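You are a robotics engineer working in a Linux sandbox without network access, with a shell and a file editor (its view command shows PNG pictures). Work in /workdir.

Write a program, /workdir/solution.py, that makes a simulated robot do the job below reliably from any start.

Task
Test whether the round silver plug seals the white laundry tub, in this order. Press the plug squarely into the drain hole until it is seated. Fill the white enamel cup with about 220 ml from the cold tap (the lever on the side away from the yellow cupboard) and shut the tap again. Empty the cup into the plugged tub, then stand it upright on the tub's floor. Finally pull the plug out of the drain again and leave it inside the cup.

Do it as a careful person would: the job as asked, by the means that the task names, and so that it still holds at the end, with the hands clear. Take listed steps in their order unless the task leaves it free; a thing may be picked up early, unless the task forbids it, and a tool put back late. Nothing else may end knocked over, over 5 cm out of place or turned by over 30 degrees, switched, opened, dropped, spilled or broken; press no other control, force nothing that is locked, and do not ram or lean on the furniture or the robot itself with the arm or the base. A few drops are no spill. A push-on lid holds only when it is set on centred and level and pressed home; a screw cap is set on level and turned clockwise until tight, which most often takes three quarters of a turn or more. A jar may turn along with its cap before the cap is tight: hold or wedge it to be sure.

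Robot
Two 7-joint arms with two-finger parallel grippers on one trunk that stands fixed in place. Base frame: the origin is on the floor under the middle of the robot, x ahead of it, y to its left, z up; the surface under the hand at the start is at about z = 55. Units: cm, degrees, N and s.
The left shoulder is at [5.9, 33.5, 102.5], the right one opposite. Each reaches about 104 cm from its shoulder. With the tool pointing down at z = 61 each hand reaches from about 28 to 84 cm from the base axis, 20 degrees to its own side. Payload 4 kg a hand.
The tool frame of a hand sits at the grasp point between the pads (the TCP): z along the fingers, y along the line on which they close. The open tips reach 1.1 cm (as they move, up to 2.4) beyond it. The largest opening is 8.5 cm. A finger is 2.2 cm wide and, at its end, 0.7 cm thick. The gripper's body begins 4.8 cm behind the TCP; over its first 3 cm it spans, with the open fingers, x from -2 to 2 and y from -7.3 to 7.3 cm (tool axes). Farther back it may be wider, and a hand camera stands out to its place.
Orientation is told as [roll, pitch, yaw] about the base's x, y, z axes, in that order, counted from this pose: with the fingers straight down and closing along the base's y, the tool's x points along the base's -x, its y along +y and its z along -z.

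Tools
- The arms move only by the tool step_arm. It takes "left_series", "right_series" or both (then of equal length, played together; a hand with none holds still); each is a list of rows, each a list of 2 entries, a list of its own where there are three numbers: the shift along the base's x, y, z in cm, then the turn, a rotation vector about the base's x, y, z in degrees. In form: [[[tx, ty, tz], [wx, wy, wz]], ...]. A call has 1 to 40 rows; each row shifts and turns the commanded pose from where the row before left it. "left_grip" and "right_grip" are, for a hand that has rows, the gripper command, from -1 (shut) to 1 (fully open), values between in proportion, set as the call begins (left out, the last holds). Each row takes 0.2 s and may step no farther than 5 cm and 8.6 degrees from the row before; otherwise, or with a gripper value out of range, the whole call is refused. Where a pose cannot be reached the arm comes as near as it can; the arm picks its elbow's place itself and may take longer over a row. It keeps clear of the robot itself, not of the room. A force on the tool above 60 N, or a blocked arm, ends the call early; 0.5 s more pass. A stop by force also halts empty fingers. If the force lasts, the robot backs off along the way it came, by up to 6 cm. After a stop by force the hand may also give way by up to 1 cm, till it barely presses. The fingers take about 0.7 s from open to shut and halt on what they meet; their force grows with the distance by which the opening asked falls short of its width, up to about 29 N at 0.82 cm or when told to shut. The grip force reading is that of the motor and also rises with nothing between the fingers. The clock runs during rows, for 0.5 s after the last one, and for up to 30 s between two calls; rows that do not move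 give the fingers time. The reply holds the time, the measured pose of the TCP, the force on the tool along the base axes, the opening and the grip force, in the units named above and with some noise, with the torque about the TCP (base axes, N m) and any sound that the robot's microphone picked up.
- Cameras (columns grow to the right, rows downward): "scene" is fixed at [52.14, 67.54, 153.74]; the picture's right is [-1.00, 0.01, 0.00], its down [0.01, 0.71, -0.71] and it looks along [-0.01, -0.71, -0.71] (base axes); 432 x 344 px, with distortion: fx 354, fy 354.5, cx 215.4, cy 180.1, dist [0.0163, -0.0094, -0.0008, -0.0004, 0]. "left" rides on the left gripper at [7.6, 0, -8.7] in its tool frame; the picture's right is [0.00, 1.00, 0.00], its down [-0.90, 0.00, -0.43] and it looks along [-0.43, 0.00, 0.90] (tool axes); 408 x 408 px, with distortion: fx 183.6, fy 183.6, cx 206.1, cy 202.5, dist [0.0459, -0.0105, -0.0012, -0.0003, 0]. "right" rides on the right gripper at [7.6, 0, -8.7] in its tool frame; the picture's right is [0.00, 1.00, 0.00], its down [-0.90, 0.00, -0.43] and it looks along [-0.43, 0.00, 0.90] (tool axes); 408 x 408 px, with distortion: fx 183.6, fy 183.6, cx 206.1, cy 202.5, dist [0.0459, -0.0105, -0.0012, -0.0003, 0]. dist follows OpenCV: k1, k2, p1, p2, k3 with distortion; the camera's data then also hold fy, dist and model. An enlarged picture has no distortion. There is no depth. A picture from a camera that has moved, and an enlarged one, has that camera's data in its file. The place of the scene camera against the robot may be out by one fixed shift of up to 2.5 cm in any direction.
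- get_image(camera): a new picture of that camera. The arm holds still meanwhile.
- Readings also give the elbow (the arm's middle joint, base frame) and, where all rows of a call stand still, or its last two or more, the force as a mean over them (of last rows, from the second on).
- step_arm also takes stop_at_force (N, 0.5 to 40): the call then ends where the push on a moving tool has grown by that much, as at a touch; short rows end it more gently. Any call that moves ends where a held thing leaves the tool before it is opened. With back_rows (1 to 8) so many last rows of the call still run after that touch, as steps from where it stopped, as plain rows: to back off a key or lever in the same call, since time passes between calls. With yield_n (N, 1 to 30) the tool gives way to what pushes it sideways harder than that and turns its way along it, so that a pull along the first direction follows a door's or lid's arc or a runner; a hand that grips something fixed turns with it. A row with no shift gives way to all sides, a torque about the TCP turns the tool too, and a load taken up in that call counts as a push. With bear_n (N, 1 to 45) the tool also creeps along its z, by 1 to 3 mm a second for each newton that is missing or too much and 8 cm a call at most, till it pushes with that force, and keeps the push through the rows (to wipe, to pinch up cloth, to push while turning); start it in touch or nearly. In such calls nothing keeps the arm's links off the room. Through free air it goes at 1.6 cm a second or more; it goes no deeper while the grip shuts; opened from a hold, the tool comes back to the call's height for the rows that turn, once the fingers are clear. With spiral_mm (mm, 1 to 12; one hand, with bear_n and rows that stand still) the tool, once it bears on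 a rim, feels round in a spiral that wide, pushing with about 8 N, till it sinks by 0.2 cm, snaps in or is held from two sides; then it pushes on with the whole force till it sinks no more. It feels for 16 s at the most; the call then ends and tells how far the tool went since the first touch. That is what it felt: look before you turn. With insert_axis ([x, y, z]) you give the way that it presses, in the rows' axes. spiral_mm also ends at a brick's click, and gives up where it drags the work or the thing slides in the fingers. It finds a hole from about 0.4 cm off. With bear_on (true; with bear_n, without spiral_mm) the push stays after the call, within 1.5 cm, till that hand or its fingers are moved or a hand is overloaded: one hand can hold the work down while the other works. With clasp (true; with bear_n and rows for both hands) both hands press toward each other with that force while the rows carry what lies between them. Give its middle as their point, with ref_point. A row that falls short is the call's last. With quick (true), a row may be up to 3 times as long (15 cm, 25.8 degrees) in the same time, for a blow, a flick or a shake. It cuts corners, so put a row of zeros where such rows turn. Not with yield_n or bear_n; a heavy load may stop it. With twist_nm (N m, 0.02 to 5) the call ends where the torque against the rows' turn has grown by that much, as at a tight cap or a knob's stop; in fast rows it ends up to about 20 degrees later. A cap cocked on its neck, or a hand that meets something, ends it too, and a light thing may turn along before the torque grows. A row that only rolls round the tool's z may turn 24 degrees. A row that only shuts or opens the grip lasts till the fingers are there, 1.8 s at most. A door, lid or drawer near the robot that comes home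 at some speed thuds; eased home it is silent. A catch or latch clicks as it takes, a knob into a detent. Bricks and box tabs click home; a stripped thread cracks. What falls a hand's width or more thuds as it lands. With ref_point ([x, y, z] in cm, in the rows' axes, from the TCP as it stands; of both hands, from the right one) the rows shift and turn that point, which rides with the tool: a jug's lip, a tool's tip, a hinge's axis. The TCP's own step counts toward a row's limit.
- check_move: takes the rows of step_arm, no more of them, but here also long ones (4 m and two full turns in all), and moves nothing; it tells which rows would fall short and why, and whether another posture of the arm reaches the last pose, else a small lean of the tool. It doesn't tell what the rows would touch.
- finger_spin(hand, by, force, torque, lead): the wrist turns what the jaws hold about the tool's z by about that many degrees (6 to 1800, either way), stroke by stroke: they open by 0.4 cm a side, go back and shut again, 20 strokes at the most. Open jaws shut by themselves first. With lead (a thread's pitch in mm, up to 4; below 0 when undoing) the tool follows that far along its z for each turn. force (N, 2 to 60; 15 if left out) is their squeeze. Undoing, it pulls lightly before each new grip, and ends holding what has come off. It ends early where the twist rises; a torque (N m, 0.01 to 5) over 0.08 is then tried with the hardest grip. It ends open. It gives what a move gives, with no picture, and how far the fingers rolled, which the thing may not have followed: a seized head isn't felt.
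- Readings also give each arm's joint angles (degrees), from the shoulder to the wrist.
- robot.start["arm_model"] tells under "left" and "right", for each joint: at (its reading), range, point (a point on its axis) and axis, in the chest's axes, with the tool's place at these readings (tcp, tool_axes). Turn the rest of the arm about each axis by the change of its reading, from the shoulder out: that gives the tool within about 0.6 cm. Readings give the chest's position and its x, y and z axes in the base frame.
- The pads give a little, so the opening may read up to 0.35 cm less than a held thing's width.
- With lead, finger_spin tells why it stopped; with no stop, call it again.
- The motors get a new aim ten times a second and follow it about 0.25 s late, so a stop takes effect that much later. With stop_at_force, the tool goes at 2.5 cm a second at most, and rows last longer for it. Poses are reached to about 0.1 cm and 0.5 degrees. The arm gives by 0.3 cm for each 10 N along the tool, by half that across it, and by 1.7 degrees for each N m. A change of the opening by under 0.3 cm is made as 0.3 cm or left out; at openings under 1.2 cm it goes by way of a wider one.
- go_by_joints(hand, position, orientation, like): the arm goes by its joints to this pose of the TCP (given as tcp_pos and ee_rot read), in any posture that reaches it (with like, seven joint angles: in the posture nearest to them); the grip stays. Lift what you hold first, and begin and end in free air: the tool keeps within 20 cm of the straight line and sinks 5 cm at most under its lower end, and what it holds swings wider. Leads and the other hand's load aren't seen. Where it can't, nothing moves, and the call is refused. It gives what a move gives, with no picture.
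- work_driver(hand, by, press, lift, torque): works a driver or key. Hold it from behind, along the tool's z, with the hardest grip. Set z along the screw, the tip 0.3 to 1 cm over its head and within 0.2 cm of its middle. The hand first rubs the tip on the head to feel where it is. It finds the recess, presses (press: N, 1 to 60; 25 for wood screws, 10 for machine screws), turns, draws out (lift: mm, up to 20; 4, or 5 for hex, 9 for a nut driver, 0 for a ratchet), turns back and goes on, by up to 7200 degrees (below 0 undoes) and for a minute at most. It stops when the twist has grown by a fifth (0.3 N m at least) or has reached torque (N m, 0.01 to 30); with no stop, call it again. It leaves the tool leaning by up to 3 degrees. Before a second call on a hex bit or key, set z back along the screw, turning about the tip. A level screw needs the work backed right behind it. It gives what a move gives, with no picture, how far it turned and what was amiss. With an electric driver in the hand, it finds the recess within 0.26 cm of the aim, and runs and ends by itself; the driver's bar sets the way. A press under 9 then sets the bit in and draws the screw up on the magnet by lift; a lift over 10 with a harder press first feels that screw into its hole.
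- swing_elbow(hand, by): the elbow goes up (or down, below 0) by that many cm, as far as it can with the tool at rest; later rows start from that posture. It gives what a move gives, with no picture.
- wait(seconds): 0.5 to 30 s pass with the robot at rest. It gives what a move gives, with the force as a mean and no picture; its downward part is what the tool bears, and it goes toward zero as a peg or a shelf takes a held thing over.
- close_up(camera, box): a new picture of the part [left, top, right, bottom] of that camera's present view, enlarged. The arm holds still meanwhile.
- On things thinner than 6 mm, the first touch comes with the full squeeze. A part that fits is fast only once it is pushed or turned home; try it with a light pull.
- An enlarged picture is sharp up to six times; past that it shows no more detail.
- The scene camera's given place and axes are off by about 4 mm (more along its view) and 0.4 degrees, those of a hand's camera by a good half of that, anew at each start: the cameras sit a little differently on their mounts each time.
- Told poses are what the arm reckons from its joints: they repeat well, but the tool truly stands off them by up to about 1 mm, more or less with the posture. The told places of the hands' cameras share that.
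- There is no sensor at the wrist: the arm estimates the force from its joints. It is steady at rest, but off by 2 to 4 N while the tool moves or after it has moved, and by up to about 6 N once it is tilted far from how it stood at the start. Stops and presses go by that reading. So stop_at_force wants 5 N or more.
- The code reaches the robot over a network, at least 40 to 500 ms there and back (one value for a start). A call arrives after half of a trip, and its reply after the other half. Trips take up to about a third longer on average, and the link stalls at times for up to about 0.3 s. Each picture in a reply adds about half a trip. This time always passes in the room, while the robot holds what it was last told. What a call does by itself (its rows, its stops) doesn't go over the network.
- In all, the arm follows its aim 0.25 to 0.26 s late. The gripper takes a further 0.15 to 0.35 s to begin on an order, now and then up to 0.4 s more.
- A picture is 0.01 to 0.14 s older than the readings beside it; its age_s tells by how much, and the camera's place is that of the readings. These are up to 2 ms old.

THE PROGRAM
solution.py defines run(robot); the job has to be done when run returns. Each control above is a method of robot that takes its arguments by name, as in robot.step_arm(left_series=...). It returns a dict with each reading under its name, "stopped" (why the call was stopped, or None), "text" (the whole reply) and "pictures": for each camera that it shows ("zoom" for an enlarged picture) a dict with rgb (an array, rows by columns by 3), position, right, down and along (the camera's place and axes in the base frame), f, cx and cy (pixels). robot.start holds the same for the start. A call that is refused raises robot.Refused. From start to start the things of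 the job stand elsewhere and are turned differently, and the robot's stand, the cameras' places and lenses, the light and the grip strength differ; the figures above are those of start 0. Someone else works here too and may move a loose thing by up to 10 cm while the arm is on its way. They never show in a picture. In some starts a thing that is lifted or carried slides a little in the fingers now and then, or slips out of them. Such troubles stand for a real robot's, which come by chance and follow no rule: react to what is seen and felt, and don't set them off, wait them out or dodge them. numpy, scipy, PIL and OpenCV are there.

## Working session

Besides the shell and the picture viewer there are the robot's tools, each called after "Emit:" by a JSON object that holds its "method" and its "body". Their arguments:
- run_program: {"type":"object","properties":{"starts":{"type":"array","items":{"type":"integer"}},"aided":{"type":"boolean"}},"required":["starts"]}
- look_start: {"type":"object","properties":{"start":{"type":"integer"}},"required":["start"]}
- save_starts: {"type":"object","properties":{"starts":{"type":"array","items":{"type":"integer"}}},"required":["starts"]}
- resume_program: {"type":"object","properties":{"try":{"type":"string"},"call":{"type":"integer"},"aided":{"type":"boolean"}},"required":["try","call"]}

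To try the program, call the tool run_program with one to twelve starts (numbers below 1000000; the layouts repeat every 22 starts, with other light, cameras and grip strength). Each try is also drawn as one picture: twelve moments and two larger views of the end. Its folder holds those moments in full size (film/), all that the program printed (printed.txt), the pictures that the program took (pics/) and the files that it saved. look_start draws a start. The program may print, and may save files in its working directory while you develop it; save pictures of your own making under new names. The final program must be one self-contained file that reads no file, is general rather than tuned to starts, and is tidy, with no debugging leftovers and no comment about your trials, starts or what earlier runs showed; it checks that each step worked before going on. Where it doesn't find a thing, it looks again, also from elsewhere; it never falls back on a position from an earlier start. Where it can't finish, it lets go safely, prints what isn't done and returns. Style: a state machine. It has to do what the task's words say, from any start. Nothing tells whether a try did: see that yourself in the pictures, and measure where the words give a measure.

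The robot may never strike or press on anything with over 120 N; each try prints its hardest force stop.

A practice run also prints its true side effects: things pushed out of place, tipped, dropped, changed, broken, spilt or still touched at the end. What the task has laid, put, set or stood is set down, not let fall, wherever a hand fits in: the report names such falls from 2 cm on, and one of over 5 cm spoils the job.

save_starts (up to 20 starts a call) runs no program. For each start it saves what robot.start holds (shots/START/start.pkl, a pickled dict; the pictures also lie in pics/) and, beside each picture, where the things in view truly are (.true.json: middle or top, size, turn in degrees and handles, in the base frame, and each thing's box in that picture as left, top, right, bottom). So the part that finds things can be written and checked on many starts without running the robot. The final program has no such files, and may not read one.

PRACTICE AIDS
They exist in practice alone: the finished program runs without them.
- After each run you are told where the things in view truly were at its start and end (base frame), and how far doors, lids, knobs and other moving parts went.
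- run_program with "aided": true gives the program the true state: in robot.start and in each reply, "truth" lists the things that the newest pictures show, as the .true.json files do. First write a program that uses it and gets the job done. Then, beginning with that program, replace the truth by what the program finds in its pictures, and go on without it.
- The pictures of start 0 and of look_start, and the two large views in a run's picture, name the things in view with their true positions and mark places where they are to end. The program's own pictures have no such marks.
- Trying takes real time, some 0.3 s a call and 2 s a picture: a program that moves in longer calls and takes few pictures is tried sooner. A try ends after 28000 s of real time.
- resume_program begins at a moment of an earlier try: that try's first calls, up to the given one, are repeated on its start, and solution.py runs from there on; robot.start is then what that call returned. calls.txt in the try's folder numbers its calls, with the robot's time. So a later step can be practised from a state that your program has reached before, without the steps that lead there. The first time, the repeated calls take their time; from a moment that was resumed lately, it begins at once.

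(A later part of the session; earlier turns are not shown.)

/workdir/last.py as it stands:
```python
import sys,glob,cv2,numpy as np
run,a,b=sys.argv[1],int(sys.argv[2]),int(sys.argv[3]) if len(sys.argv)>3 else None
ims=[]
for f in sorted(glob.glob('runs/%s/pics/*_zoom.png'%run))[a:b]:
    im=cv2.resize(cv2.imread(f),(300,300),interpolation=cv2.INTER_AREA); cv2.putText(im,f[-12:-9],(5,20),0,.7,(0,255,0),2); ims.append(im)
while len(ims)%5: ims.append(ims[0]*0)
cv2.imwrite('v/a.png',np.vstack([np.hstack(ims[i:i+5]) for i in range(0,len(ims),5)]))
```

View /workdir/runs/059_start315/film.png

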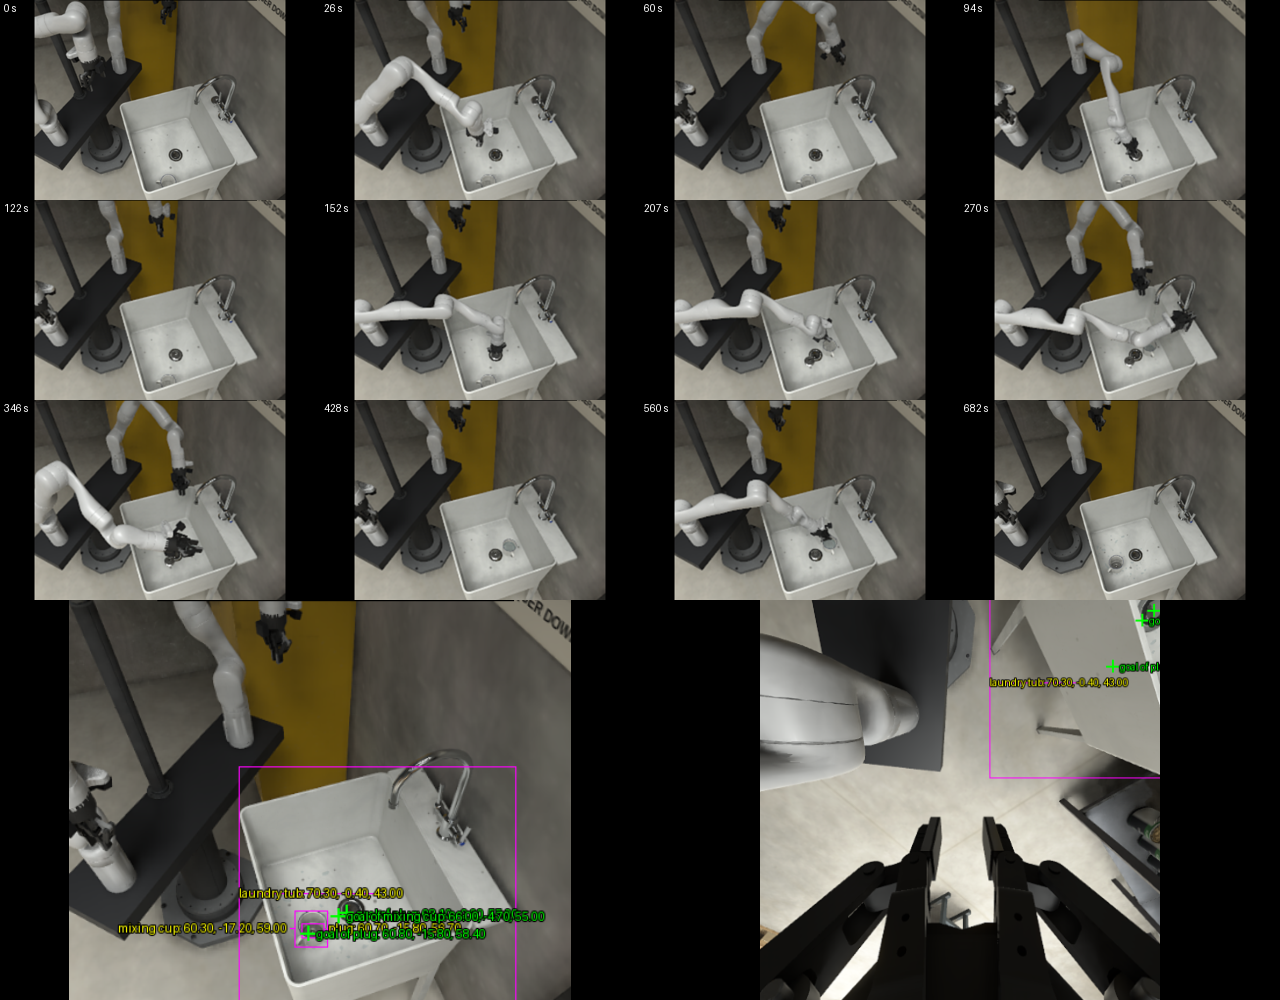

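View /workdir/runs/059_start312/film.png

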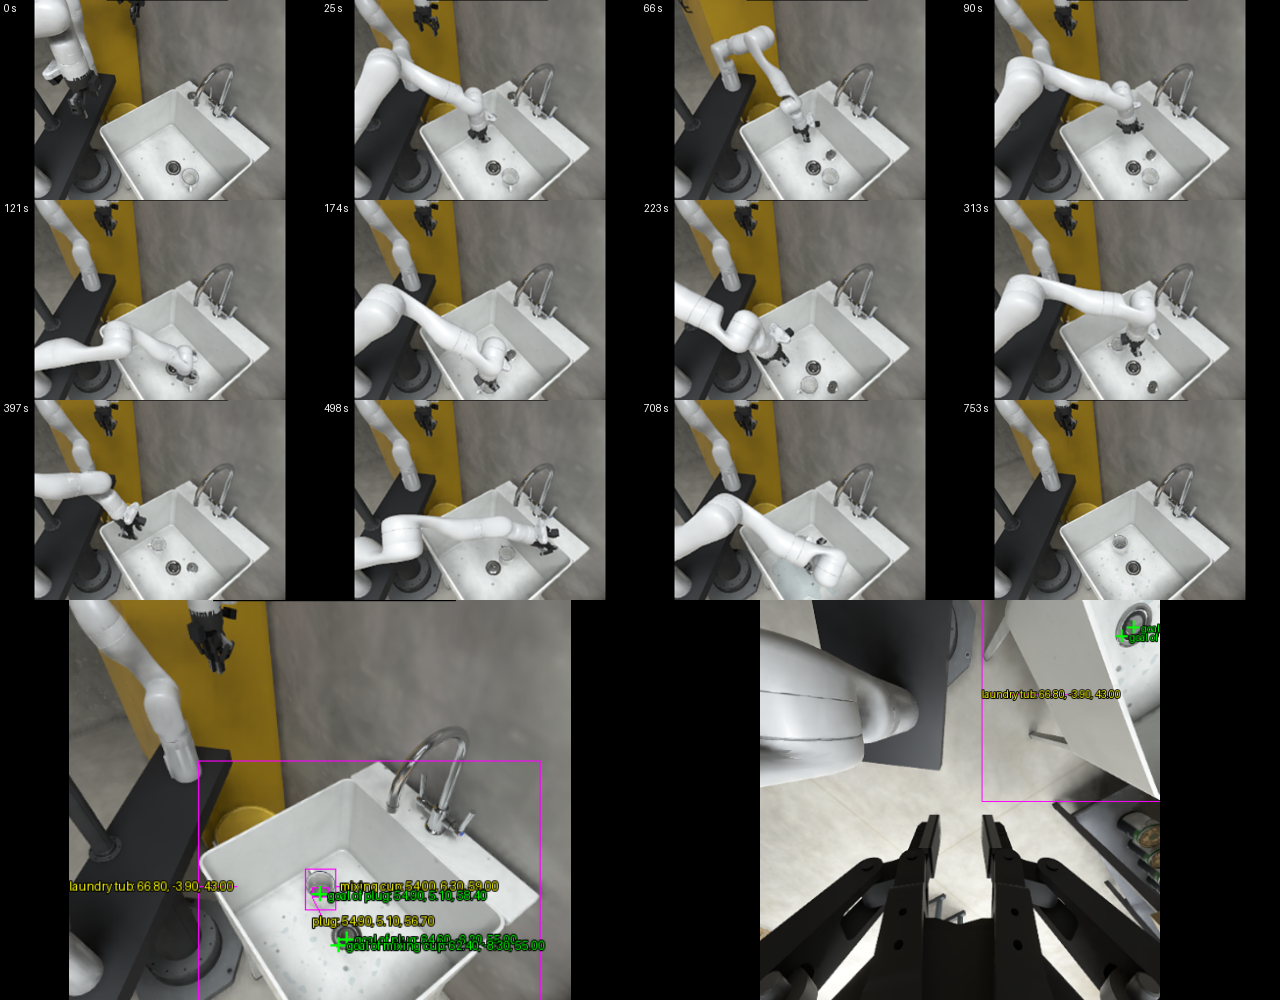

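View /workdir/v/a1.png

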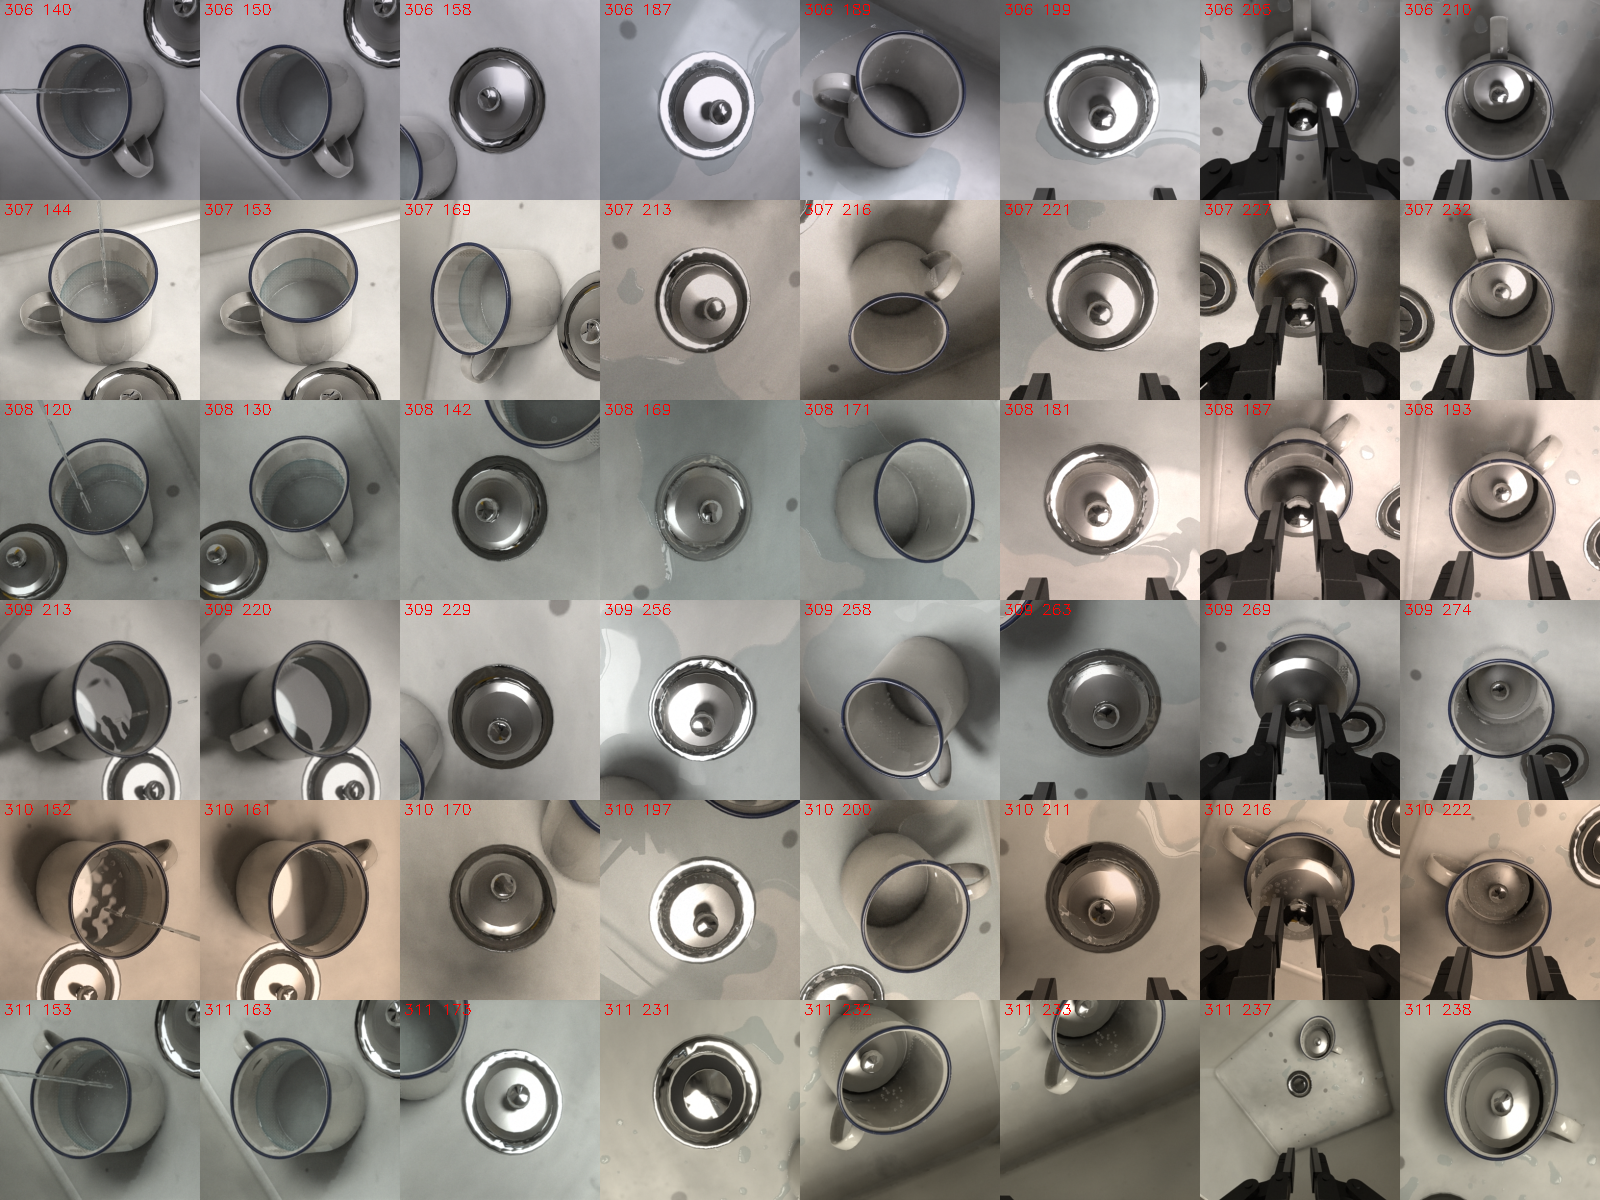

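View /workdir/v/a2.png

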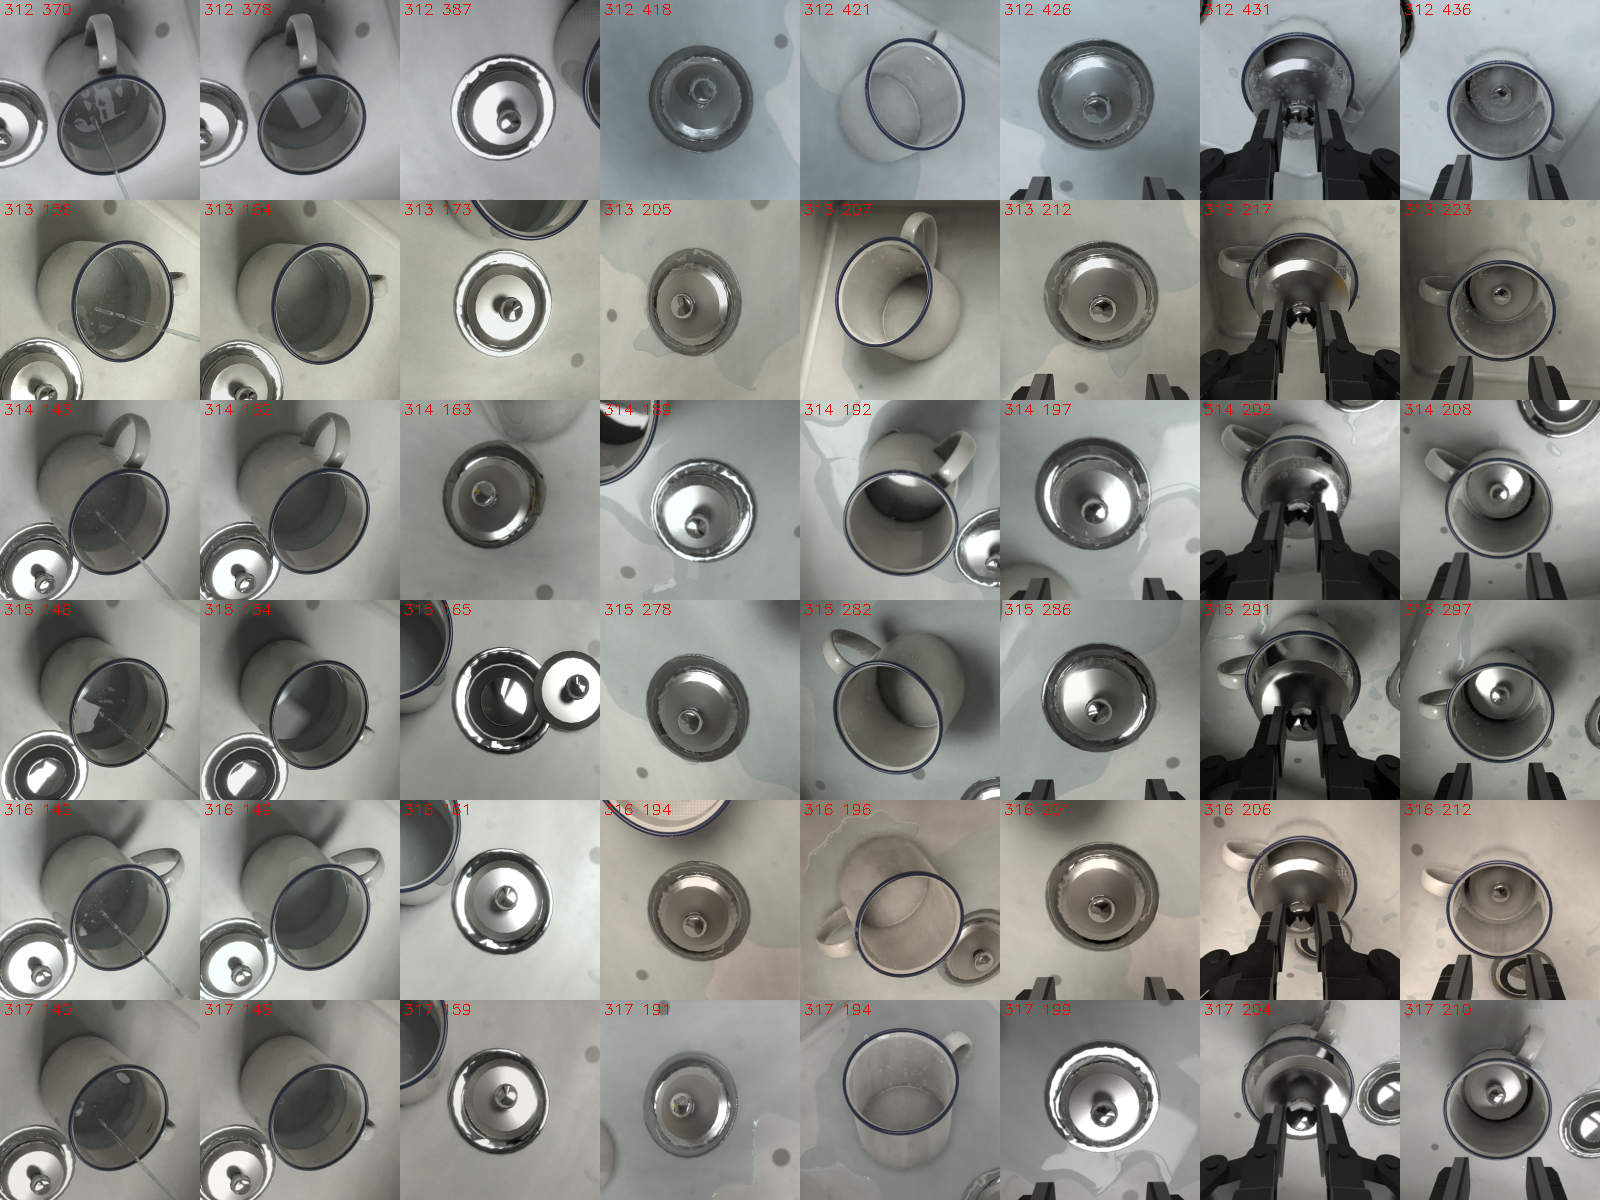

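```bash
cd /workdir && cut -c1-110 runs/059_start315/calls.txt | sed -n 25,135p; ls runs/059_start315/pics | grep png | tr '\n' ' '; ls runs/059_start315/film
```

```text
25 64.4 s close_up
26 70.1 s step_arm
27 72.1 s step_arm
28 73.7 s step_arm
29 77.0 s step_arm
30 80.9 s step_arm
31 84.3 s step_arm
32 86.5 s step_arm
33 86.9 s close_up
34 88.7 s step_arm
35 93.6 s step_arm
36 95.2 s step_arm
37 96.6 s step_arm
38 97.8 s step_arm
39 98.9 s step_arm
40 102.3 s step_arm
41 105.0 s step_arm
42 106.2 s step_arm
43 109.5 s step_arm
44 110.0 s close_up
45 113.7 s go_by_joints
46 116.3 s go_by_joints
47 119.1 s go_by_joints
48 121.6 s go_by_joints
49 124.3 s go_by_joints
50 126.4 s step_arm
51 128.8 s go_by_joints
52 131.1 s go_by_joints
53 133.5 s go_by_joints
54 135.8 s go_by_joints
55 138.1 s go_by_joints
56 138.5 s close_up
57 143.4 s step_arm
58 145.8 s step_arm
59 147.4 s step_arm
60 148.9 s step_arm
61 150.6 s step_arm
62 152.1 s step_arm
63 153.5 s step_arm
64 154.7 s step_arm
65 155.9 s step_arm
66 159.8 s step_arm
67 161.5 s step_arm
68 163.4 s step_arm
69 163.9 s close_up
70 167.7 s step_arm
71 171.2 s go_by_joints
72 174.6 s go_by_joints
73 178.0 s go_by_joints
74 178.7 s close_up
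75 183.9 s step_arm
76 186.1 s step_arm
77 188.1 s step_arm
78 191.5 s step_arm
79 195.1 s step_arm
80 196.4 s step_arm
81 200.7 s step_arm
82 202.9 s step_arm
83 204.1 s step_arm
84 207.1 s step_arm
85 207.6 s close_up
86 210.4 s step_arm
87 213.5 s go_by_joints
88 216.6 s go_by_joints
89 219.5 s go_by_joints
90 222.3 s step_arm
91 225.2 s go_by_joints
92 227.9 s go_by_joints
93 232.3 s step_arm
94 234.4 s step_arm
95 235.1 s close_up
96 240.3 s wait
97 240.8 s close_up
98 242.6 s step_arm
99 250.6 s wait
100 251.1 s close_up
101 260.4 s wait
102 261.0 s close_up
103 270.2 s wait
104 270.8 s close_up
105 280.1 s wait
106 280.6 s close_up
107 289.9 s wait
108 290.4 s close_up
109 299.7 s wait
110 300.2 s close_up
111 309.4 s wait
112 309.9 s close_up
113 318.0 s wait
114 318.5 s close_up
115 321.5 s wait
116 322.1 s close_up
117 324.0 s step_arm
118 327.4 s step_arm
119 327.8 s close_up
120 333.0 s wait
121 333.5 s close_up
122 336.8 s step_arm
123 339.7 s step_arm
124 342.9 s go_by_joints
125 345.6 s go_by_joints
126 349.1 s go_by_joints
127 351.8 s go_by_joints
128 354.6 s go_by_joints
129 357.1 s go_by_joints
130 359.5 s go_by_joints
131 360.0 s close_up
132 362.8 s go_by_joints
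133 365.0 s go_by_joints
134 365.4 s close_up
135 369.2 s go_by_joints
000_left.png 000_right.png 000_scene.png 009_zoom.png 010_zoom.png 011_zoom.png 014_zoom.png 015_zoom.png 019_zoom.png 020_zoom.png 034_zoom.png 045_zoom.png 059_zoom.png 075_zoom.png 091_zoom.png 097_zoom.png 111_zoom.png 123_zoom.png 125_zoom.png 129_zoom.png 131_zoom.png 134_zoom.png 136_zoom.png 139_zoom.png 141_zoom.png 144_zoom.png 146_zoom.png 148_zoom.png 152_zoom.png 154_zoom.png 165_zoom.png 169_zoom.png 171_zoom.png 172_zoom.png 175_zoom.png 184_zoom.png 196_zoom.png 208_zoom.png 221_zoom.png 232_zoom.png 234_zoom.png 245_zoom.png 256_zoom.png 274_zoom.png 278_zoom.png 282_zoom.png 286_zoom.png 291_zoom.png 297_zoom.png 00_0s.png
01_26s.png
02_60s.png
03_94s.png
04_122s.png
05_152s.png
06_207s.png
07_270s.png
08_346s.png
09_428s.png
10_560s.png
11_682s.png
```

```bash
cd /workdir && grep -n "^class \|^def \|^    def " solution.py | sed -n 60,200p; wc -l src/*.py
```

```text
480:    def posture(self, hand):
483:    def width(self, hand):
486:    def force(self, hand):
489:    def clock(self):
492:    def picture(self, hand, points):
503:    def wait(self, seconds):
506:    def grip(self, hand, width):
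511:    def step(self, hand, shifts, turns, **options):
520:    def nudge(self, hand, shift, cm=1.0, **options):
524:    def bear(self, hand, way, newtons):
529:    def press(self, hand, newtons):
540:    def follow(self, hand, keys, cm=2.0, degrees=5.0, **options):
553:    def withdraw(self, hand):
562:    def travel(self, hand, goal, things):
580:    def rest_posture(self, hand):
591:    def park(self, hand, things):
596:    def engage(self, options, things, aims=(), busy=None, water=False):
628:def scatter(rng, low, high):
632:def at_height(poses, z):
638:def path_length(keys):
642:def view_options(rng, room, target, distances, slants, spread, earlier=(), hiding=()):
657:def knob_grasps(rng, room, foot, leans, depth, clearance=CLEARANCE):
668:def view_slant(poses):
673:def plug_options(rng, room, foot, goal, leans, clearance):
694:def press_options(rng, foot):
701:def stow_options(rng, room, foot, cup_foot):
711:def wall_grasps(rng, foot, handle, leans):
727:def moved_round(grasp, foot, goal, angle):
735:def above(grasp):
739:def landing(foot, grasp, down):
744:def standing_room(rng, shoulder):
750:def carry_options(rng, foot, handle, goal, dislike, height):
763:def handle_cost(foot, handle):
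769:def pour_options(rng, foot, handle, goal, dislike):
788:def righting_options(rng, thing, lie, tilt, grasp, opening, shape):
792:    def grasp_at(foot, axes):
811:def cup_righting(rng, thing, lie, upright):
819:def plug_righting(rng, thing, lie, upright):
827:def lever_options(rng):
836:def dashes(corners, spacing):
844:def hoop(radius, height, count=30):
849:def oblong(front, back, half, height, spacing):
854:class Round:
857:    def __init__(self, name, circles, least, navy=False):
862:    def score(self, picture, feet, cm, near):
871:class Fallen(Round):
875:    def __init__(self, name, circles, least, edges, tilt, navy=False):
879:    def frames(self, lies, tilt):
885:    def score(self, picture, lies, cm, near):
911:class Picture:
914:    def __init__(self, data, frame):
921:    def thin_edges(self):
930:    def pixels(self, points):
943:    def sample(self, image, points):
948:    def size(self, cm, near):
952:    def match(self, outlines, cm, near):
963:    def navy(self, points, cm, near):
975:def search(score, middle, reach, step, finest, count):
978:    def grid(reach, step):
997:def spun(points, angles):
1002:def tub_in(pictures, middle, reach, step):
1004:    def score(values, cm):
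1011:def standing(picture, thing, guess, reach):
1013:    def score(values, cm):
1021:def drain_is_open(picture):
1025:def spot(picture, thing, guess, reach=2.5):
1033:def lying(picture, thing, guess, reach):
1036:    def score(lies, cm):
1043:def held_plug_in(picture, foot):
1045:    def score(slides, cm):
1053:def cup_under_plug(picture, foot):
1056:    def score(shifts, cm):
1066:def handle_in(picture, foot):
1082:def water_volume(picture, foot):
1112:def around(foot, radius, height):
1116:def distinct(found, count):
1125:class Hold:
1128:    def __init__(self, body, hand, thing, opening, narrowest, grasp):
1133:    def foot(self):
1137:    def foot(self, foot):
1141:class Job:
1144:    def __init__(self, robot):
1159:    def plug_balls(self):
1162:    def cup_balls(self):
1165:    def things(self):
1168:    def room(self, things=()):
1171:    def take_view(self, target, view, hiding=()):
1179:    def close_look(self, hand, thing, guess):
1182:    def see(self, hand, thing, guess):
1185:    def look_over(self, area, thing):
1193:    def seek(self, thing, area):
1203:    def see_fallen(self, hand, kinds, guess):
1209:    def seek_fallen(self, kinds):
1216:    def find_cup(self):
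1230:    def find_plug(self):
1244:    def locate(self):
1251:    def plug_aim(self, picture):
1258:    def cup_aim(self, hand):
1265:    def plug_offset(self, hand):
1272:    def drain_in(picture):
1276:    def gauge(self, hand):
1284:    def look_at_hold(self):
1290:    def take(self, hand, keys, thing, foot, widths):
1302:    def take_plug(self, hand, grasp):
1306:    def take_cup(self, hand, keys):
1310:    def carry(self, keys, **pace):
1318:    def lower(self, depth):
1324:    def land(self, goal, early):
1332:    def let_go(self, opening=None):
1338:    def leave(self, keys):
1346:    def move_plug(self, goals, leans, clearance=CLEARANCE):
1366:    def free_plug(self):
1374:    def move_cup(self, goals, dislike=0, height=3.5, fallen=()):
1386:    def take_cup_away(self, place, fallen=()):
1392:    def pick_up(self, kinds, righting, widths):
1419:    def make_room(self):
1428:    def cup_places(self):
1434:    def swing_lever(self, hand, angle):
1441:    def grip_lever(self, hand):
1454:    def draw_water(self, hand, watcher, volume):
1476:    def settled_volume(self, hand, watcher):
1488:    def find_tub(self):
1502:    def survey(self):
1516:    def place_plug(self):
1532:    def press_plug(self):
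1555:    def place_cup(self):
1562:    def fill_cup(self):
1585:    def check_plug(self):
1592:    def empty_cup(self):
1611:    def check_cup(self):
1620:    def stow_plug(self):
1648:    def clear_hands(self):
1653:    def recover(self, setback):
1670:def run(robot):
  304 src/a_head.py
  312 src/b_plan.py
  215 src/c_moves.py
  261 src/d_see.py
  597 src/e_job.py
 1689 total
```

```bash
cd /workdir && sed -n 1141,1689p solution.py
```

```text
class Job:
    """The state machine: each state is a method that does one step, checks it and names the next."""

    def __init__(self, robot):
        self.body = Body(robot)
        self.rng = self.body.rng
        self.overview = robot.start["pictures"]
        self.plug = self.cup = None         # where their feet stand, while that is known
        self.handle = 0.0                   # which way the cup's handle points
        self.plug_hint = DECK_AREAS[0][0]   # where the search for the plug begins
        self.viewpoints = deque(maxlen=2)
        self.pours = 0                      # how often the cup has been tipped since it was filled
        self.plugs_turn = False             # whether the plug was the last thing moved to make room
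        self.hold = None
        self.reaching = None                # a hand whose fingers are among the things

    # ---- looking

    def plug_balls(self):
        return [] if self.plug is None else [plug_shape(self.plug), balls(self.plug + np.outer([1.7, 3], UP), 1.2)]

    def cup_balls(self):
        return [] if self.cup is None else [cup_shape(self.cup, self.handle)]

    def things(self):
        return self.plug_balls() + self.cup_balls()

    def room(self, things=()):
        return Room(self.body.frame, things)

    def take_view(self, target, view, hiding=()):
        """Takes a hand's camera to a new place from which it sees the target; gives that hand."""
        body = self.body
        options = view_options(self.rng, self.room(), target, *view, self.viewpoints, hiding)
        hand = body.engage(options, self.things())[0]
        self.viewpoints.append(body.tcp(hand) + body.axes(hand) @ CAMERA)
        return hand

    def close_look(self, hand, thing, guess):
        return self.body.picture(hand, around(guess, thing.radius + 3.5, thing.height))

    def see(self, hand, thing, guess):
        return spot(self.close_look(hand, thing, guess), thing, guess)

    def look_over(self, area, thing):
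        """Takes a picture of an area from a new place; gives the hand and the picture."""
        middle, reach, view = area
        hand = self.take_view(middle, view)
        wide, long = np.add(reach, 5)
        corners = middle + [(x, y, z) for x in (-wide, wide) for y in (-long, long) for z in (0, thing.height)]
        return hand, self.body.picture(hand, corners)

    def seek(self, thing, area):
        """Looks over an area, then closely at what is most like the thing."""
        hand, picture = self.look_over(area, thing)
        for guess in distinct(standing(picture, thing, *area[:2]), 3):
            picture = self.close_look(hand, thing, guess)
            foot = spot(picture, thing, guess)
            if foot is not None:
                return foot, picture
        return None, None

    def see_fallen(self, hand, kinds, guess):
        """How a thing that has fallen in one of these ways may lie near the guess: scores, ways and lies."""
        picture = self.body.picture(hand, around(kinds[0].frames(guess, kinds[0].tilt)[0], kinds[0].height + 6, 0))
        return [(quality, kind, lie) for kind in kinds for lie, quality in lying(picture, kind, guess, (1.8, 1.8, 27))
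                if quality >= kind.least]

    def seek_fallen(self, kinds):
        """The way in which a thing has fallen, and its lie anywhere on the tub's floor or None."""
        hand, picture = self.look_over(FLOOR_AREA, kinds[0])
        guesses = distinct(lying(picture, kinds[0], level(FLOOR_AREA[0]), (*FLOOR_AREA[1], 180)), 4)
        found = [each for guess in guesses for each in self.see_fallen(hand, kinds, guess)]
        return max(found, key=lambda each: each[0])[1:] if found else (kinds[0], None)

    def find_cup(self):
        """Looks from new places till the cup and its handle are plain; then for a cup that has fallen over."""
        best = 0.0
        for _ in range(4):
            foot, picture = self.seek(CUP, FLOOR_AREA)
            if foot is not None:
                self.cup, (handle, margin) = foot, handle_in(picture, foot)
                if margin > best:
                    self.handle, best = handle, margin
                if best > 0.25:
                    return
        if self.cup is None:
            self.pick_up([FALLEN_CUP], cup_righting, CUP_GRIP)

    def find_plug(self):
        """Looks on the deck, on the floor and on the cup's rim; then for a plug that has turned over."""
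        decks = sorted(DECK_AREAS, key=lambda area: apart(area[0], self.plug_hint))
        areas = [FLOOR_AREA, *decks] if self.plug_hint[0] < BASIN[1] else [*decks, FLOOR_AREA]
        for area in areas[:1] + areas:
            self.plug = self.seek(PLUG, area)[0]
            if self.plug is not None:
                return
        on_rim = self.seek(PLUG, (self.cup + CUP_HEIGHT * UP, (5, 5), RIM_VIEW))[0]
        if on_rim is not None and apart(on_rim, self.cup) > 2.3:
            self.plug = on_rim
        else:
            self.pick_up([FALLEN_PLUG, PLUG_ON_KNOB], plug_righting, DISC_GRIP)

    def locate(self):
        if self.cup is None:
            self.find_cup()
        if self.plug is None:
            self.find_plug()
        self.plug_hint = self.plug

    def plug_aim(self, picture):
        """Finds the plug on the way in; gives the shift from where it was believed to be."""
        believed, self.plug = self.plug, spot(picture, PLUG, self.plug)
        if self.plug is None or apart(self.plug, believed) > 1.3:
            raise Setback("the plug is not where it was")
        return self.plug - believed

    def cup_aim(self, hand):
        believed, self.cup = self.cup, self.see(hand, CUP, self.cup)
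        if self.cup is None or apart(self.cup, believed) > 1.3:
            self.cup = None
            raise Setback("the cup is not where it was")
        return self.cup - believed

    def plug_offset(self, hand):
        """How far the plug lies off the middle of the drain, both seen in one picture."""
        picture = self.close_look(hand, FLANGE, DRAIN)
        self.plug = spot(picture, PLUG, DRAIN)
        return np.inf if self.plug is None else apart(self.plug, self.drain_in(picture))

    @staticmethod
    def drain_in(picture):
        drain = spot(picture, FLANGE, DRAIN, DRIFT)
        return DRAIN if drain is None else drain

    def gauge(self, hand):
        """The ml in the cup, seen from this hand."""
        picture = self.body.picture(hand, around(self.cup, 6.0, CUP_HEIGHT))
        self.cup = spot(picture, CUP, self.cup, DRIFT)
        if self.cup is None:
            raise Setback("the cup is not where it was")
        return water_volume(picture, self.cup)

    def look_at_hold(self):
        """A picture of the held plug and of what lies under it."""
        return self.body.picture(self.hold.hand, around(self.hold.foot - 2 * UP, PLUG_R + 2.5, PLUG_HEIGHT + 2))

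    # ---- handling

    def take(self, hand, keys, thing, foot, widths):
        """Goes in through these keys, the last being the grasp, and shuts the fingers on the thing."""
        body = self.body
        self.reaching, opening = hand, body.width(hand)
        body.follow(hand, keys, cm=0.5, stop_at_force=GUARD)
        body.grip(hand, 0)
        if not widths[0] < body.width(hand) < widths[1]:
            body.grip(hand, opening)
            raise Setback(f"the fingers missed the {thing.name}")
        self.hold = Hold(body, hand, thing, opening, widths[0] - 0.05, keys[-1])
        self.hold.foot = foot

    def take_plug(self, hand, grasp):
        foot, self.plug = self.plug, None
        self.take(hand, [backed(grasp, 5), grasp], PLUG, foot, KNOB_GRIP)

    def take_cup(self, hand, keys):
        foot, self.cup = self.cup, None
        self.take(hand, keys, CUP, foot, CUP_GRIP)

    def carry(self, keys, **pace):
        hold = self.hold
        for key in np.atleast_2d(keys):
            self.body.follow(hold.hand, [hold.trail[-1], key], **pace)
            hold.trail.append(key)
            if self.body.width(hold.hand) < hold.narrowest:
                raise Setback(f"the {hold.thing.name} has slid toward the finger tips")

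    def lower(self, depth):
        """Lowers the held thing by `depth` at most; gives how far it went till it touched, or infinity."""
        body, hand = self.body, self.hold.hand
        top = body.tcp(hand)[2]
        return top - body.tcp(hand)[2] if body.nudge(hand, -depth * UP, cm=0.3, stop_at_force=6) else np.inf

    def land(self, goal, early):
        """Takes the held thing over the goal and lowers it till it touches, `early` cm too soon at most."""
        hold = self.hold
        self.carry(shifted(hold.trail[-1], level(goal - hold.foot)), cm=1.0)
        gap = hold.foot[2] - goal[2]
        if not gap - early < self.lower(gap + 2.0) < np.inf:
            raise Setback(f"the {hold.thing.name} did not touch down where it should")

    def let_go(self, opening=None):
        hold, self.hold = self.hold, None
        if hold.thing is PLUG:
            self.plug_hint = hold.foot
        self.body.grip(hold.hand, opening or hold.opening)

    def leave(self, keys):
        """Lets go and leaves through these keys, the first being where the hand was expected to be."""
        body, hand = self.body, self.hold.hand
        self.let_go()
        body.nudge(hand, 0.4 * UP)
        body.follow(hand, shifted(keys, body.tcp(hand) - keys[0, :3]), cm=1.2)
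        self.reaching = None

    def move_plug(self, goals, leans, clearance=CLEARANCE):
        body = self.body
        options = plug_options(self.rng, self.room(self.cup_balls()), self.plug, goals, leans, clearance)
        hand, keys = body.engage(options, self.cup_balls(), self.plug_balls())
        goal = landing(self.plug, keys[1], keys[7])
        plugging = apart(goal, DRAIN) < 0.1
        picture = self.close_look(hand, PLUG, self.plug)
        keys[1:4, :3] += self.plug_aim(picture)
        if plugging and apart(self.plug, DRAIN) < 2 * DRIFT:
            goal = self.drain_in(picture)
        self.take_plug(hand, keys[1])
        self.carry(keys[2:4], cm=0.7)
        self.carry(keys[4:7])
        self.hold.foot = held_plug_in(self.look_at_hold(), self.hold.foot)
        self.land(goal, 1.8)
        if plugging:
            body.press(hand, 15)
        self.leave(keys[7:])
        self.plug = self.see(hand, PLUG, goal)

    def free_plug(self):
        """Draws the plug out from beside the tap, with as much room for the fingers as can be had."""
        goals = scatter(self.rng, [25, 14, DECK], [27, 20, DECK]) * [1, np.sign(self.plug[1]), 1]
        for clearance in np.arange(CLEARANCE, -0.3, -0.15):
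            with suppress(NoWay):
                return self.move_plug(goals, (30, 85), clearance)
        raise NoWay("there is no room for the fingers at the plug")

    def move_cup(self, goals, dislike=0, height=3.5, fallen=()):
        options = carry_options(self.rng, self.cup, self.handle, goals, dislike, height)
        hand, keys = self.body.engage(options, [*self.plug_balls(), *fallen], self.cup_balls())
        goal = landing(self.cup, keys[2], keys[6])
        keys[1:4, :3] += self.cup_aim(hand)
        self.take_cup(hand, keys[1:3])
        self.carry(keys[3:6], cm=1.2)
        self.land(goal, 3.5)
        self.handle += keys[6, 3] - keys[2, 3]
        self.leave(keys[6:])
        self.cup = self.see(hand, CUP, goal)

    def take_cup_away(self, place, fallen=()):
        """Lifts the cup higher than a plug on its edge, and stands it well away from this place."""
        goals, dislike = self.cup_places()
        close = crowding(np.linalg.norm(level(goals - place), axis=1), 25)
        self.move_cup(goals, dislike + 40 * close, 2 * PLUG_R + 0.7, fallen)

    def pick_up(self, kinds, righting, widths):
        """Stands a fallen thing up or, where it lies too badly for that, lays it down within better reach.
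        The cup is taken away where it may hide, prop up or block the plug. Always ends in a setback,
        so that the state looks afresh."""
        thing, lie = self.seek_fallen(kinds)
        if lie is None:
            if thing is not FALLEN_CUP:
                self.take_cup_away(self.cup)
            raise Setback(f"the {thing.name} was not to be seen")
        for upright in (True, False):
            options = righting(self.rng, thing, lie, upright)
            with suppress(NoWay):
                hand, keys = self.body.engage(options, self.things(), [options.load])
                break
        else:
            if thing is not FALLEN_CUP:
                self.take_cup_away(lie, [options.load])
            raise Setback(f"the fallen {thing.name} was out of reach")
        seen = next((seen for _, _, seen in self.see_fallen(hand, [thing], lie) if apart(seen, lie) < 0.8), lie)
        keys[1:4, :3] += level(seen - lie)
        self.take(hand, keys[1:3], thing, thing.frames(seen, thing.tilt)[0], widths)
        self.carry(keys[3:5], cm=1.2)
        if self.lower(RIGHTING_LIFT + 2) == np.inf:
            raise Setback(f"the {thing.name} did not touch down")
        self.leave(keys[5:])
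        raise Setback(f"the {thing.name} had fallen over")

    def make_room(self):
        """Takes the plug, if it is out of the drain, and the cup by turns to where upright fingers reach them."""
        goals, dislike = self.cup_places()
        self.plugs_turn = not self.plugs_turn and apart(self.plug, DRAIN) > DRIFT
        if self.plugs_turn:
            with suppress(NoWay):
                return self.move_plug(self.rng.choice(goals[dislike <= np.percentile(dislike, 35)], WAYS), (0, 52))
        return self.move_cup(goals, dislike)

    def cup_places(self):
        shoulders = [arm.points[1] for arm in self.body.arms.values()]
        return standing_room(self.rng, min(shoulders, key=lambda shoulder: apart(shoulder, DRAIN)))

    # ---- the tap

    def swing_lever(self, hand, angle):
        """Turns the gripped lever about its pivot, toward the front where the angle is positive."""
        count = int(abs(angle) / 2.5) + 1
        rotvec = np.array([0, -angle / count, 0])
        path = [turn(rotvec * k) @ (self.body.tcp(hand) - LEVER_PIVOT) for k in range(count + 1)]
        self.body.step(hand, np.diff(path, axis=0), np.tile(rotvec, (count, 1)))

    def grip_lever(self, hand):
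        """Shuts the fingers on the lever and moves over till it lies midway between them."""
        body = self.body
        body.grip(hand, 0)
        for _ in range(3):
            push = body.force(hand) @ body.axes(hand)[:, 1]
            if abs(push) < 8:
                break
            play = max(body.width(hand) - 1.5, 0)
            body.nudge(hand, body.axes(hand)[:, 1] * (0.015 * push + np.sign(push) * play / 2))
        if not 1.0 < body.width(hand) < 2.0:
            raise Setback("the fingers missed the cold lever")

    def draw_water(self, hand, watcher, volume):
        """Runs a thin stream till the cup is nearly full enough, and shuts the tap."""
        body = self.body
        opened, since, pause, rate = LEVER_ANGLE, body.clock(), 7.0 if volume < 100 else 2.0, 3.0
        try:
            self.swing_lever(hand, opened)
            while volume + 2.2 * rate < WANTED_ML:
                body.wait(pause)
                before, volume = volume, self.gauge(watcher)
                span, since = body.clock() - since, body.clock()
                rate += ((volume - before) / span - rate) * min(span / 6, 1)
                change = 0.7 if rate < FLOW[0] else -0.7 if rate > FLOW[1] else 0
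                if opened + change > 13:
                    raise Setback("no water arrives in the cup")
                if change:
                    opened += change
                    self.swing_lever(hand, change)
                pause = np.clip((WANTED_ML - volume) / max(rate, 3) * 0.6 - 1.5, 0.5, 8)
        finally:
            self.swing_lever(hand, -opened)
            body.bear(hand, [1, 0, 0], 20)

    def settled_volume(self, hand, watcher):
        """The ml in the cup once its level stands still."""
        for _ in range(3):
            volume = self.gauge(watcher)
            self.body.wait(4)
            if self.gauge(watcher) < volume + 4:
                return volume
            self.body.bear(hand, [1, 0, 0], 25)
        raise Setback("the tap keeps running")

    # ---- the states

    def find_tub(self):
        body = self.body
        pictures = [Picture(data, Frame()) for data in self.overview.values()]
        place, quality = tub_in(pictures, np.array([58.0, 0.0, 0.0]), (33, 60, 120), 3)
        if quality > 0.4:
            body.set_frame(Frame(*place))
            return "survey"
        body.set_frame(Frame())
        for hand, side in zip(HANDS, (1, -1)):
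            shifts, turns = np.tile([-0.2, -0.1 * side, 0.2], (10, 1)), np.tile([0, 0, -3 * side], (10, 1))
            body.step(hand, shifts, turns, stop_at_force=GUARD)
        self.overview = {name: body.call("get_image", camera=name)["pictures"][name] for name in ("scene", *HANDS)}
        raise Setback("the tub is not to be seen")

    def survey(self):
        """Fixes the tub's frame by a look from above."""
        body = self.body
        hand = self.take_view(FLOOR_AREA[0], FLOOR_AREA[2])
        pictures = [body.picture(hand, points) for points in (TUB_OUTLINE[:, 0], around(FLOOR_AREA[0], 32, 0))]
        pictures += [Picture(self.overview[camera], body.frame) for camera in HANDS]
        place, quality = tub_in(pictures, np.zeros(3), (2.5, 2.5, 5), 0.5)
        drain = self.see(hand, FLANGE, level(place) + FLOOR * UP)
        if quality < 0.5:
            raise Setback("the tub does not look as expected")
        origin = body.frame.to_base(place if drain is None else drain)
        body.set_frame(Frame(origin[0], origin[1], body.frame.angle + place[2]))
        return "place_plug"

    def place_plug(self):
        self.locate()
        if apart(self.plug, DRAIN) < DRIFT:
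            return "press_plug"
        if apart(self.cup, DRAIN) < 8.9 or apart(self.cup + 6 * bearing(self.handle), DRAIN) < 6.2:
            self.move_cup(*self.cup_places())
            return "place_plug"
        try:
            self.move_plug(DRAIN, (0, 52))
        except NoWay:
            if self.plug[2] > RIM:
                self.free_plug()
            else:
                self.move_cup(*self.cup_places())
        return "place_plug"

    def press_plug(self):
        body = self.body
        self.locate()
        hand, keys = body.engage(press_options(self.rng, self.plug), self.cup_balls(), self.plug_balls())
        believed = self.plug
        if self.plug_offset(hand) > 0.5:
            if self.plug is not None:
                self.move_plug(DRAIN, (0, 30))
            return "place_plug"
        keys[1, :3] += self.plug - believed
        self.reaching, self.plug = hand, None
        body.follow(hand, shifted(keys[1], 1.2 * UP), cm=0.5, stop_at_force=GUARD)
        touched = body.nudge(hand, -2.2 * UP, cm=0.3, stop_at_force=6)
        if not touched or abs(body.tcp(hand)[2] - keys[1, 2]) > 0.6:
            raise Setback("the knob of the plug was not felt at its height", "place_plug")
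        pressed = body.press(hand, 33)
        body.nudge(hand, 2 * UP)
        body.follow(hand, keys[0])
        self.reaching = None
        if self.plug_offset(hand) > 0.6 or not pressed:
            raise Setback("the plug is not seated", "place_plug")
        return "place_cup"

    def place_cup(self):
        self.locate()
        if apart(self.cup, FILL_SPOT) < 1.0:
            return "fill_cup"
        self.move_cup(FILL_SPOT)
        return "place_cup"

    def fill_cup(self):
        body = self.body
        self.locate()
        if apart(self.cup, FILL_SPOT) > 1.7:
            return "place_cup"
        hand, keys = body.engage(lever_options(self.rng), self.things(), water=True)
        arm = body.arms[hand]
        gripping = arm.reach(body.posture(hand)[None], keys[1, :3], attitude(keys[1]), 10)[0]
        needed = np.vstack([arm.body(posture, LEVER_OPENING) for posture in (body.posture(hand), gripping)])
        options = view_options(self.rng, self.room([needed]), self.cup + CUP_HEIGHT * UP, *LEVEL_VIEW)
        watcher = body.engage(options, self.things(), busy=(hand, needed), water=True)[0]
        try:
            body.follow(hand, keys[1], cm=0.5, stop_at_force=GUARD)
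            self.grip_lever(hand)
            while (volume := self.settled_volume(hand, watcher)) < WANTED_ML - 15:
                self.draw_water(hand, watcher, volume)
        finally:
            body.grip(hand, LEVER_OPENING)
            body.follow(hand, keys[0], cm=1.0)
        print(f"The cup holds about {volume:.0f} ml.")
        self.pours = 0
        return "check_plug"

    def check_plug(self):
        """The plug has to sit in the drain both before and after the pouring."""
        self.locate()
        if not any(self.plug_offset(self.take_view(DRAIN, DRAIN_VIEW, self.cup_balls())) < 0.8 for _ in range(2)):
            raise Setback("the plug has not stayed in the drain", "place_plug")
        return "check_cup" if self.pours else "empty_cup"

    def empty_cup(self):
        body = self.body
        self.locate()
        options = pour_options(self.rng, self.cup, self.handle, *self.cup_places())
        hand, keys = body.engage(options, self.plug_balls(), self.cup_balls())
        goal = landing(self.cup, keys[2], keys[8])
        keys[1:4, :3] += self.cup_aim(hand)
        self.take_cup(hand, keys[1:3])
        self.carry(keys[3:5], cm=1.0, degrees=4.0)
        self.carry(keys[5], degrees=3.0)
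        body.wait(2)
        self.pours += 1
        self.carry(keys[6:8])
        self.land(goal, 4.0)
        self.handle += keys[8, 3] - keys[2, 3]
        self.leave(keys[8:])
        self.cup = self.see(hand, CUP, goal)
        return "check_plug"

    def check_cup(self):
        self.locate()
        left = self.gauge(self.take_view(self.cup + CUP_HEIGHT * UP, LEVEL_VIEW))
        if left > 20 and self.pours < 3:
            return "empty_cup"
        if left > 20:
            print(f"Not done: about {left:.0f} ml seem to stay in the cup.")
        return "stow_plug"

    def stow_plug(self):
        body = self.body
        self.locate()
        if apart(self.plug, self.cup) < DRIFT:
            return "clear_hands"
        try:
            options = stow_options(self.rng, self.room(self.cup_balls()), self.plug, self.cup)
            hand, keys = body.engage(options, self.cup_balls(), self.plug_balls())
        except NoWay:
            self.make_room()
            return "stow_plug"
        keys[1:3, :3] += self.plug_aim(self.close_look(hand, PLUG, self.plug))
        self.take_plug(hand, keys[1])
        self.carry(keys[2:4], cm=1.2)
        picture = self.look_at_hold()
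        self.cup = cup_under_plug(picture, self.cup)
        if self.cup is None:
            raise Setback("the cup is not where it was")
        self.hold.foot = held_plug_in(picture, self.hold.foot)
        self.land(self.cup + CUP_BOTTOM * UP, 3.5)
        self.let_go(3.0)
        body.nudge(hand, 12 * UP)
        self.reaching = None
        picture = self.close_look(hand, CUP, self.cup)
        self.cup = spot(picture, CUP, self.cup)
        self.plug = None if self.cup is None else spot(picture, PLUG, self.cup + CUP_BOTTOM * UP, 0.8)
        return "stow_plug"

    def clear_hands(self):
        for hand in HANDS:
            self.body.park(hand, self.things())
        return "done"

    def recover(self, setback):
        """Puts back what a hand still holds, and takes that hand out from among the things."""
        body, hold = self.body, self.hold
        if isinstance(setback, NoWay):
            self.plug = None
        try:
            if hold and body.width(hold.hand) > 0.15 and len(hold.trail) > 1:
                body.follow(hold.hand, hold.trail[:0:-1], cm=1.2)
                self.lower(hold.trail[1][2] - hold.trail[0][2] + 1)
        finally:
            if hold:
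                self.let_go()
            hand, self.reaching = self.reaching, None
            if hand:
                body.withdraw(hand)


def run(robot):
    job, state, visits, setbacks = Job(robot), "find_tub", Counter(), Counter()
    while state != "done" and setbacks[state] < ATTEMPTS and visits[state] < 3 * ATTEMPTS:
        visits[state] += 1
        try:
            state = getattr(job, state)()
        except Setback as setback:
            print(f"Setback in {state}: {setback}.")
            setbacks[state] += 1
            state = setback.state or AFTER_SETBACK.get(state, state)
            with suppress(Setback):
                job.recover(setback)
    if state == "done":
        print("Done: the plug lies in the cup, which stands upright in the tub.")
        return
    if state != "find_tub":
        with suppress(Setback):
            job.clear_hands()
    first = next(number for number, (_, states) in enumerate(STEPS) if state in states)
    print("Not done: " + "; ".join(step for step, _ in STEPS[first:]) + ".")
```

```bash
cd /workdir && python3 last.py 059_start315 7 17 && cp v/a.png v/a3.png && python3 last.py 059_start311 -15 100 && cp v/a.png v/a4.png
```

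```text
(no output)
```

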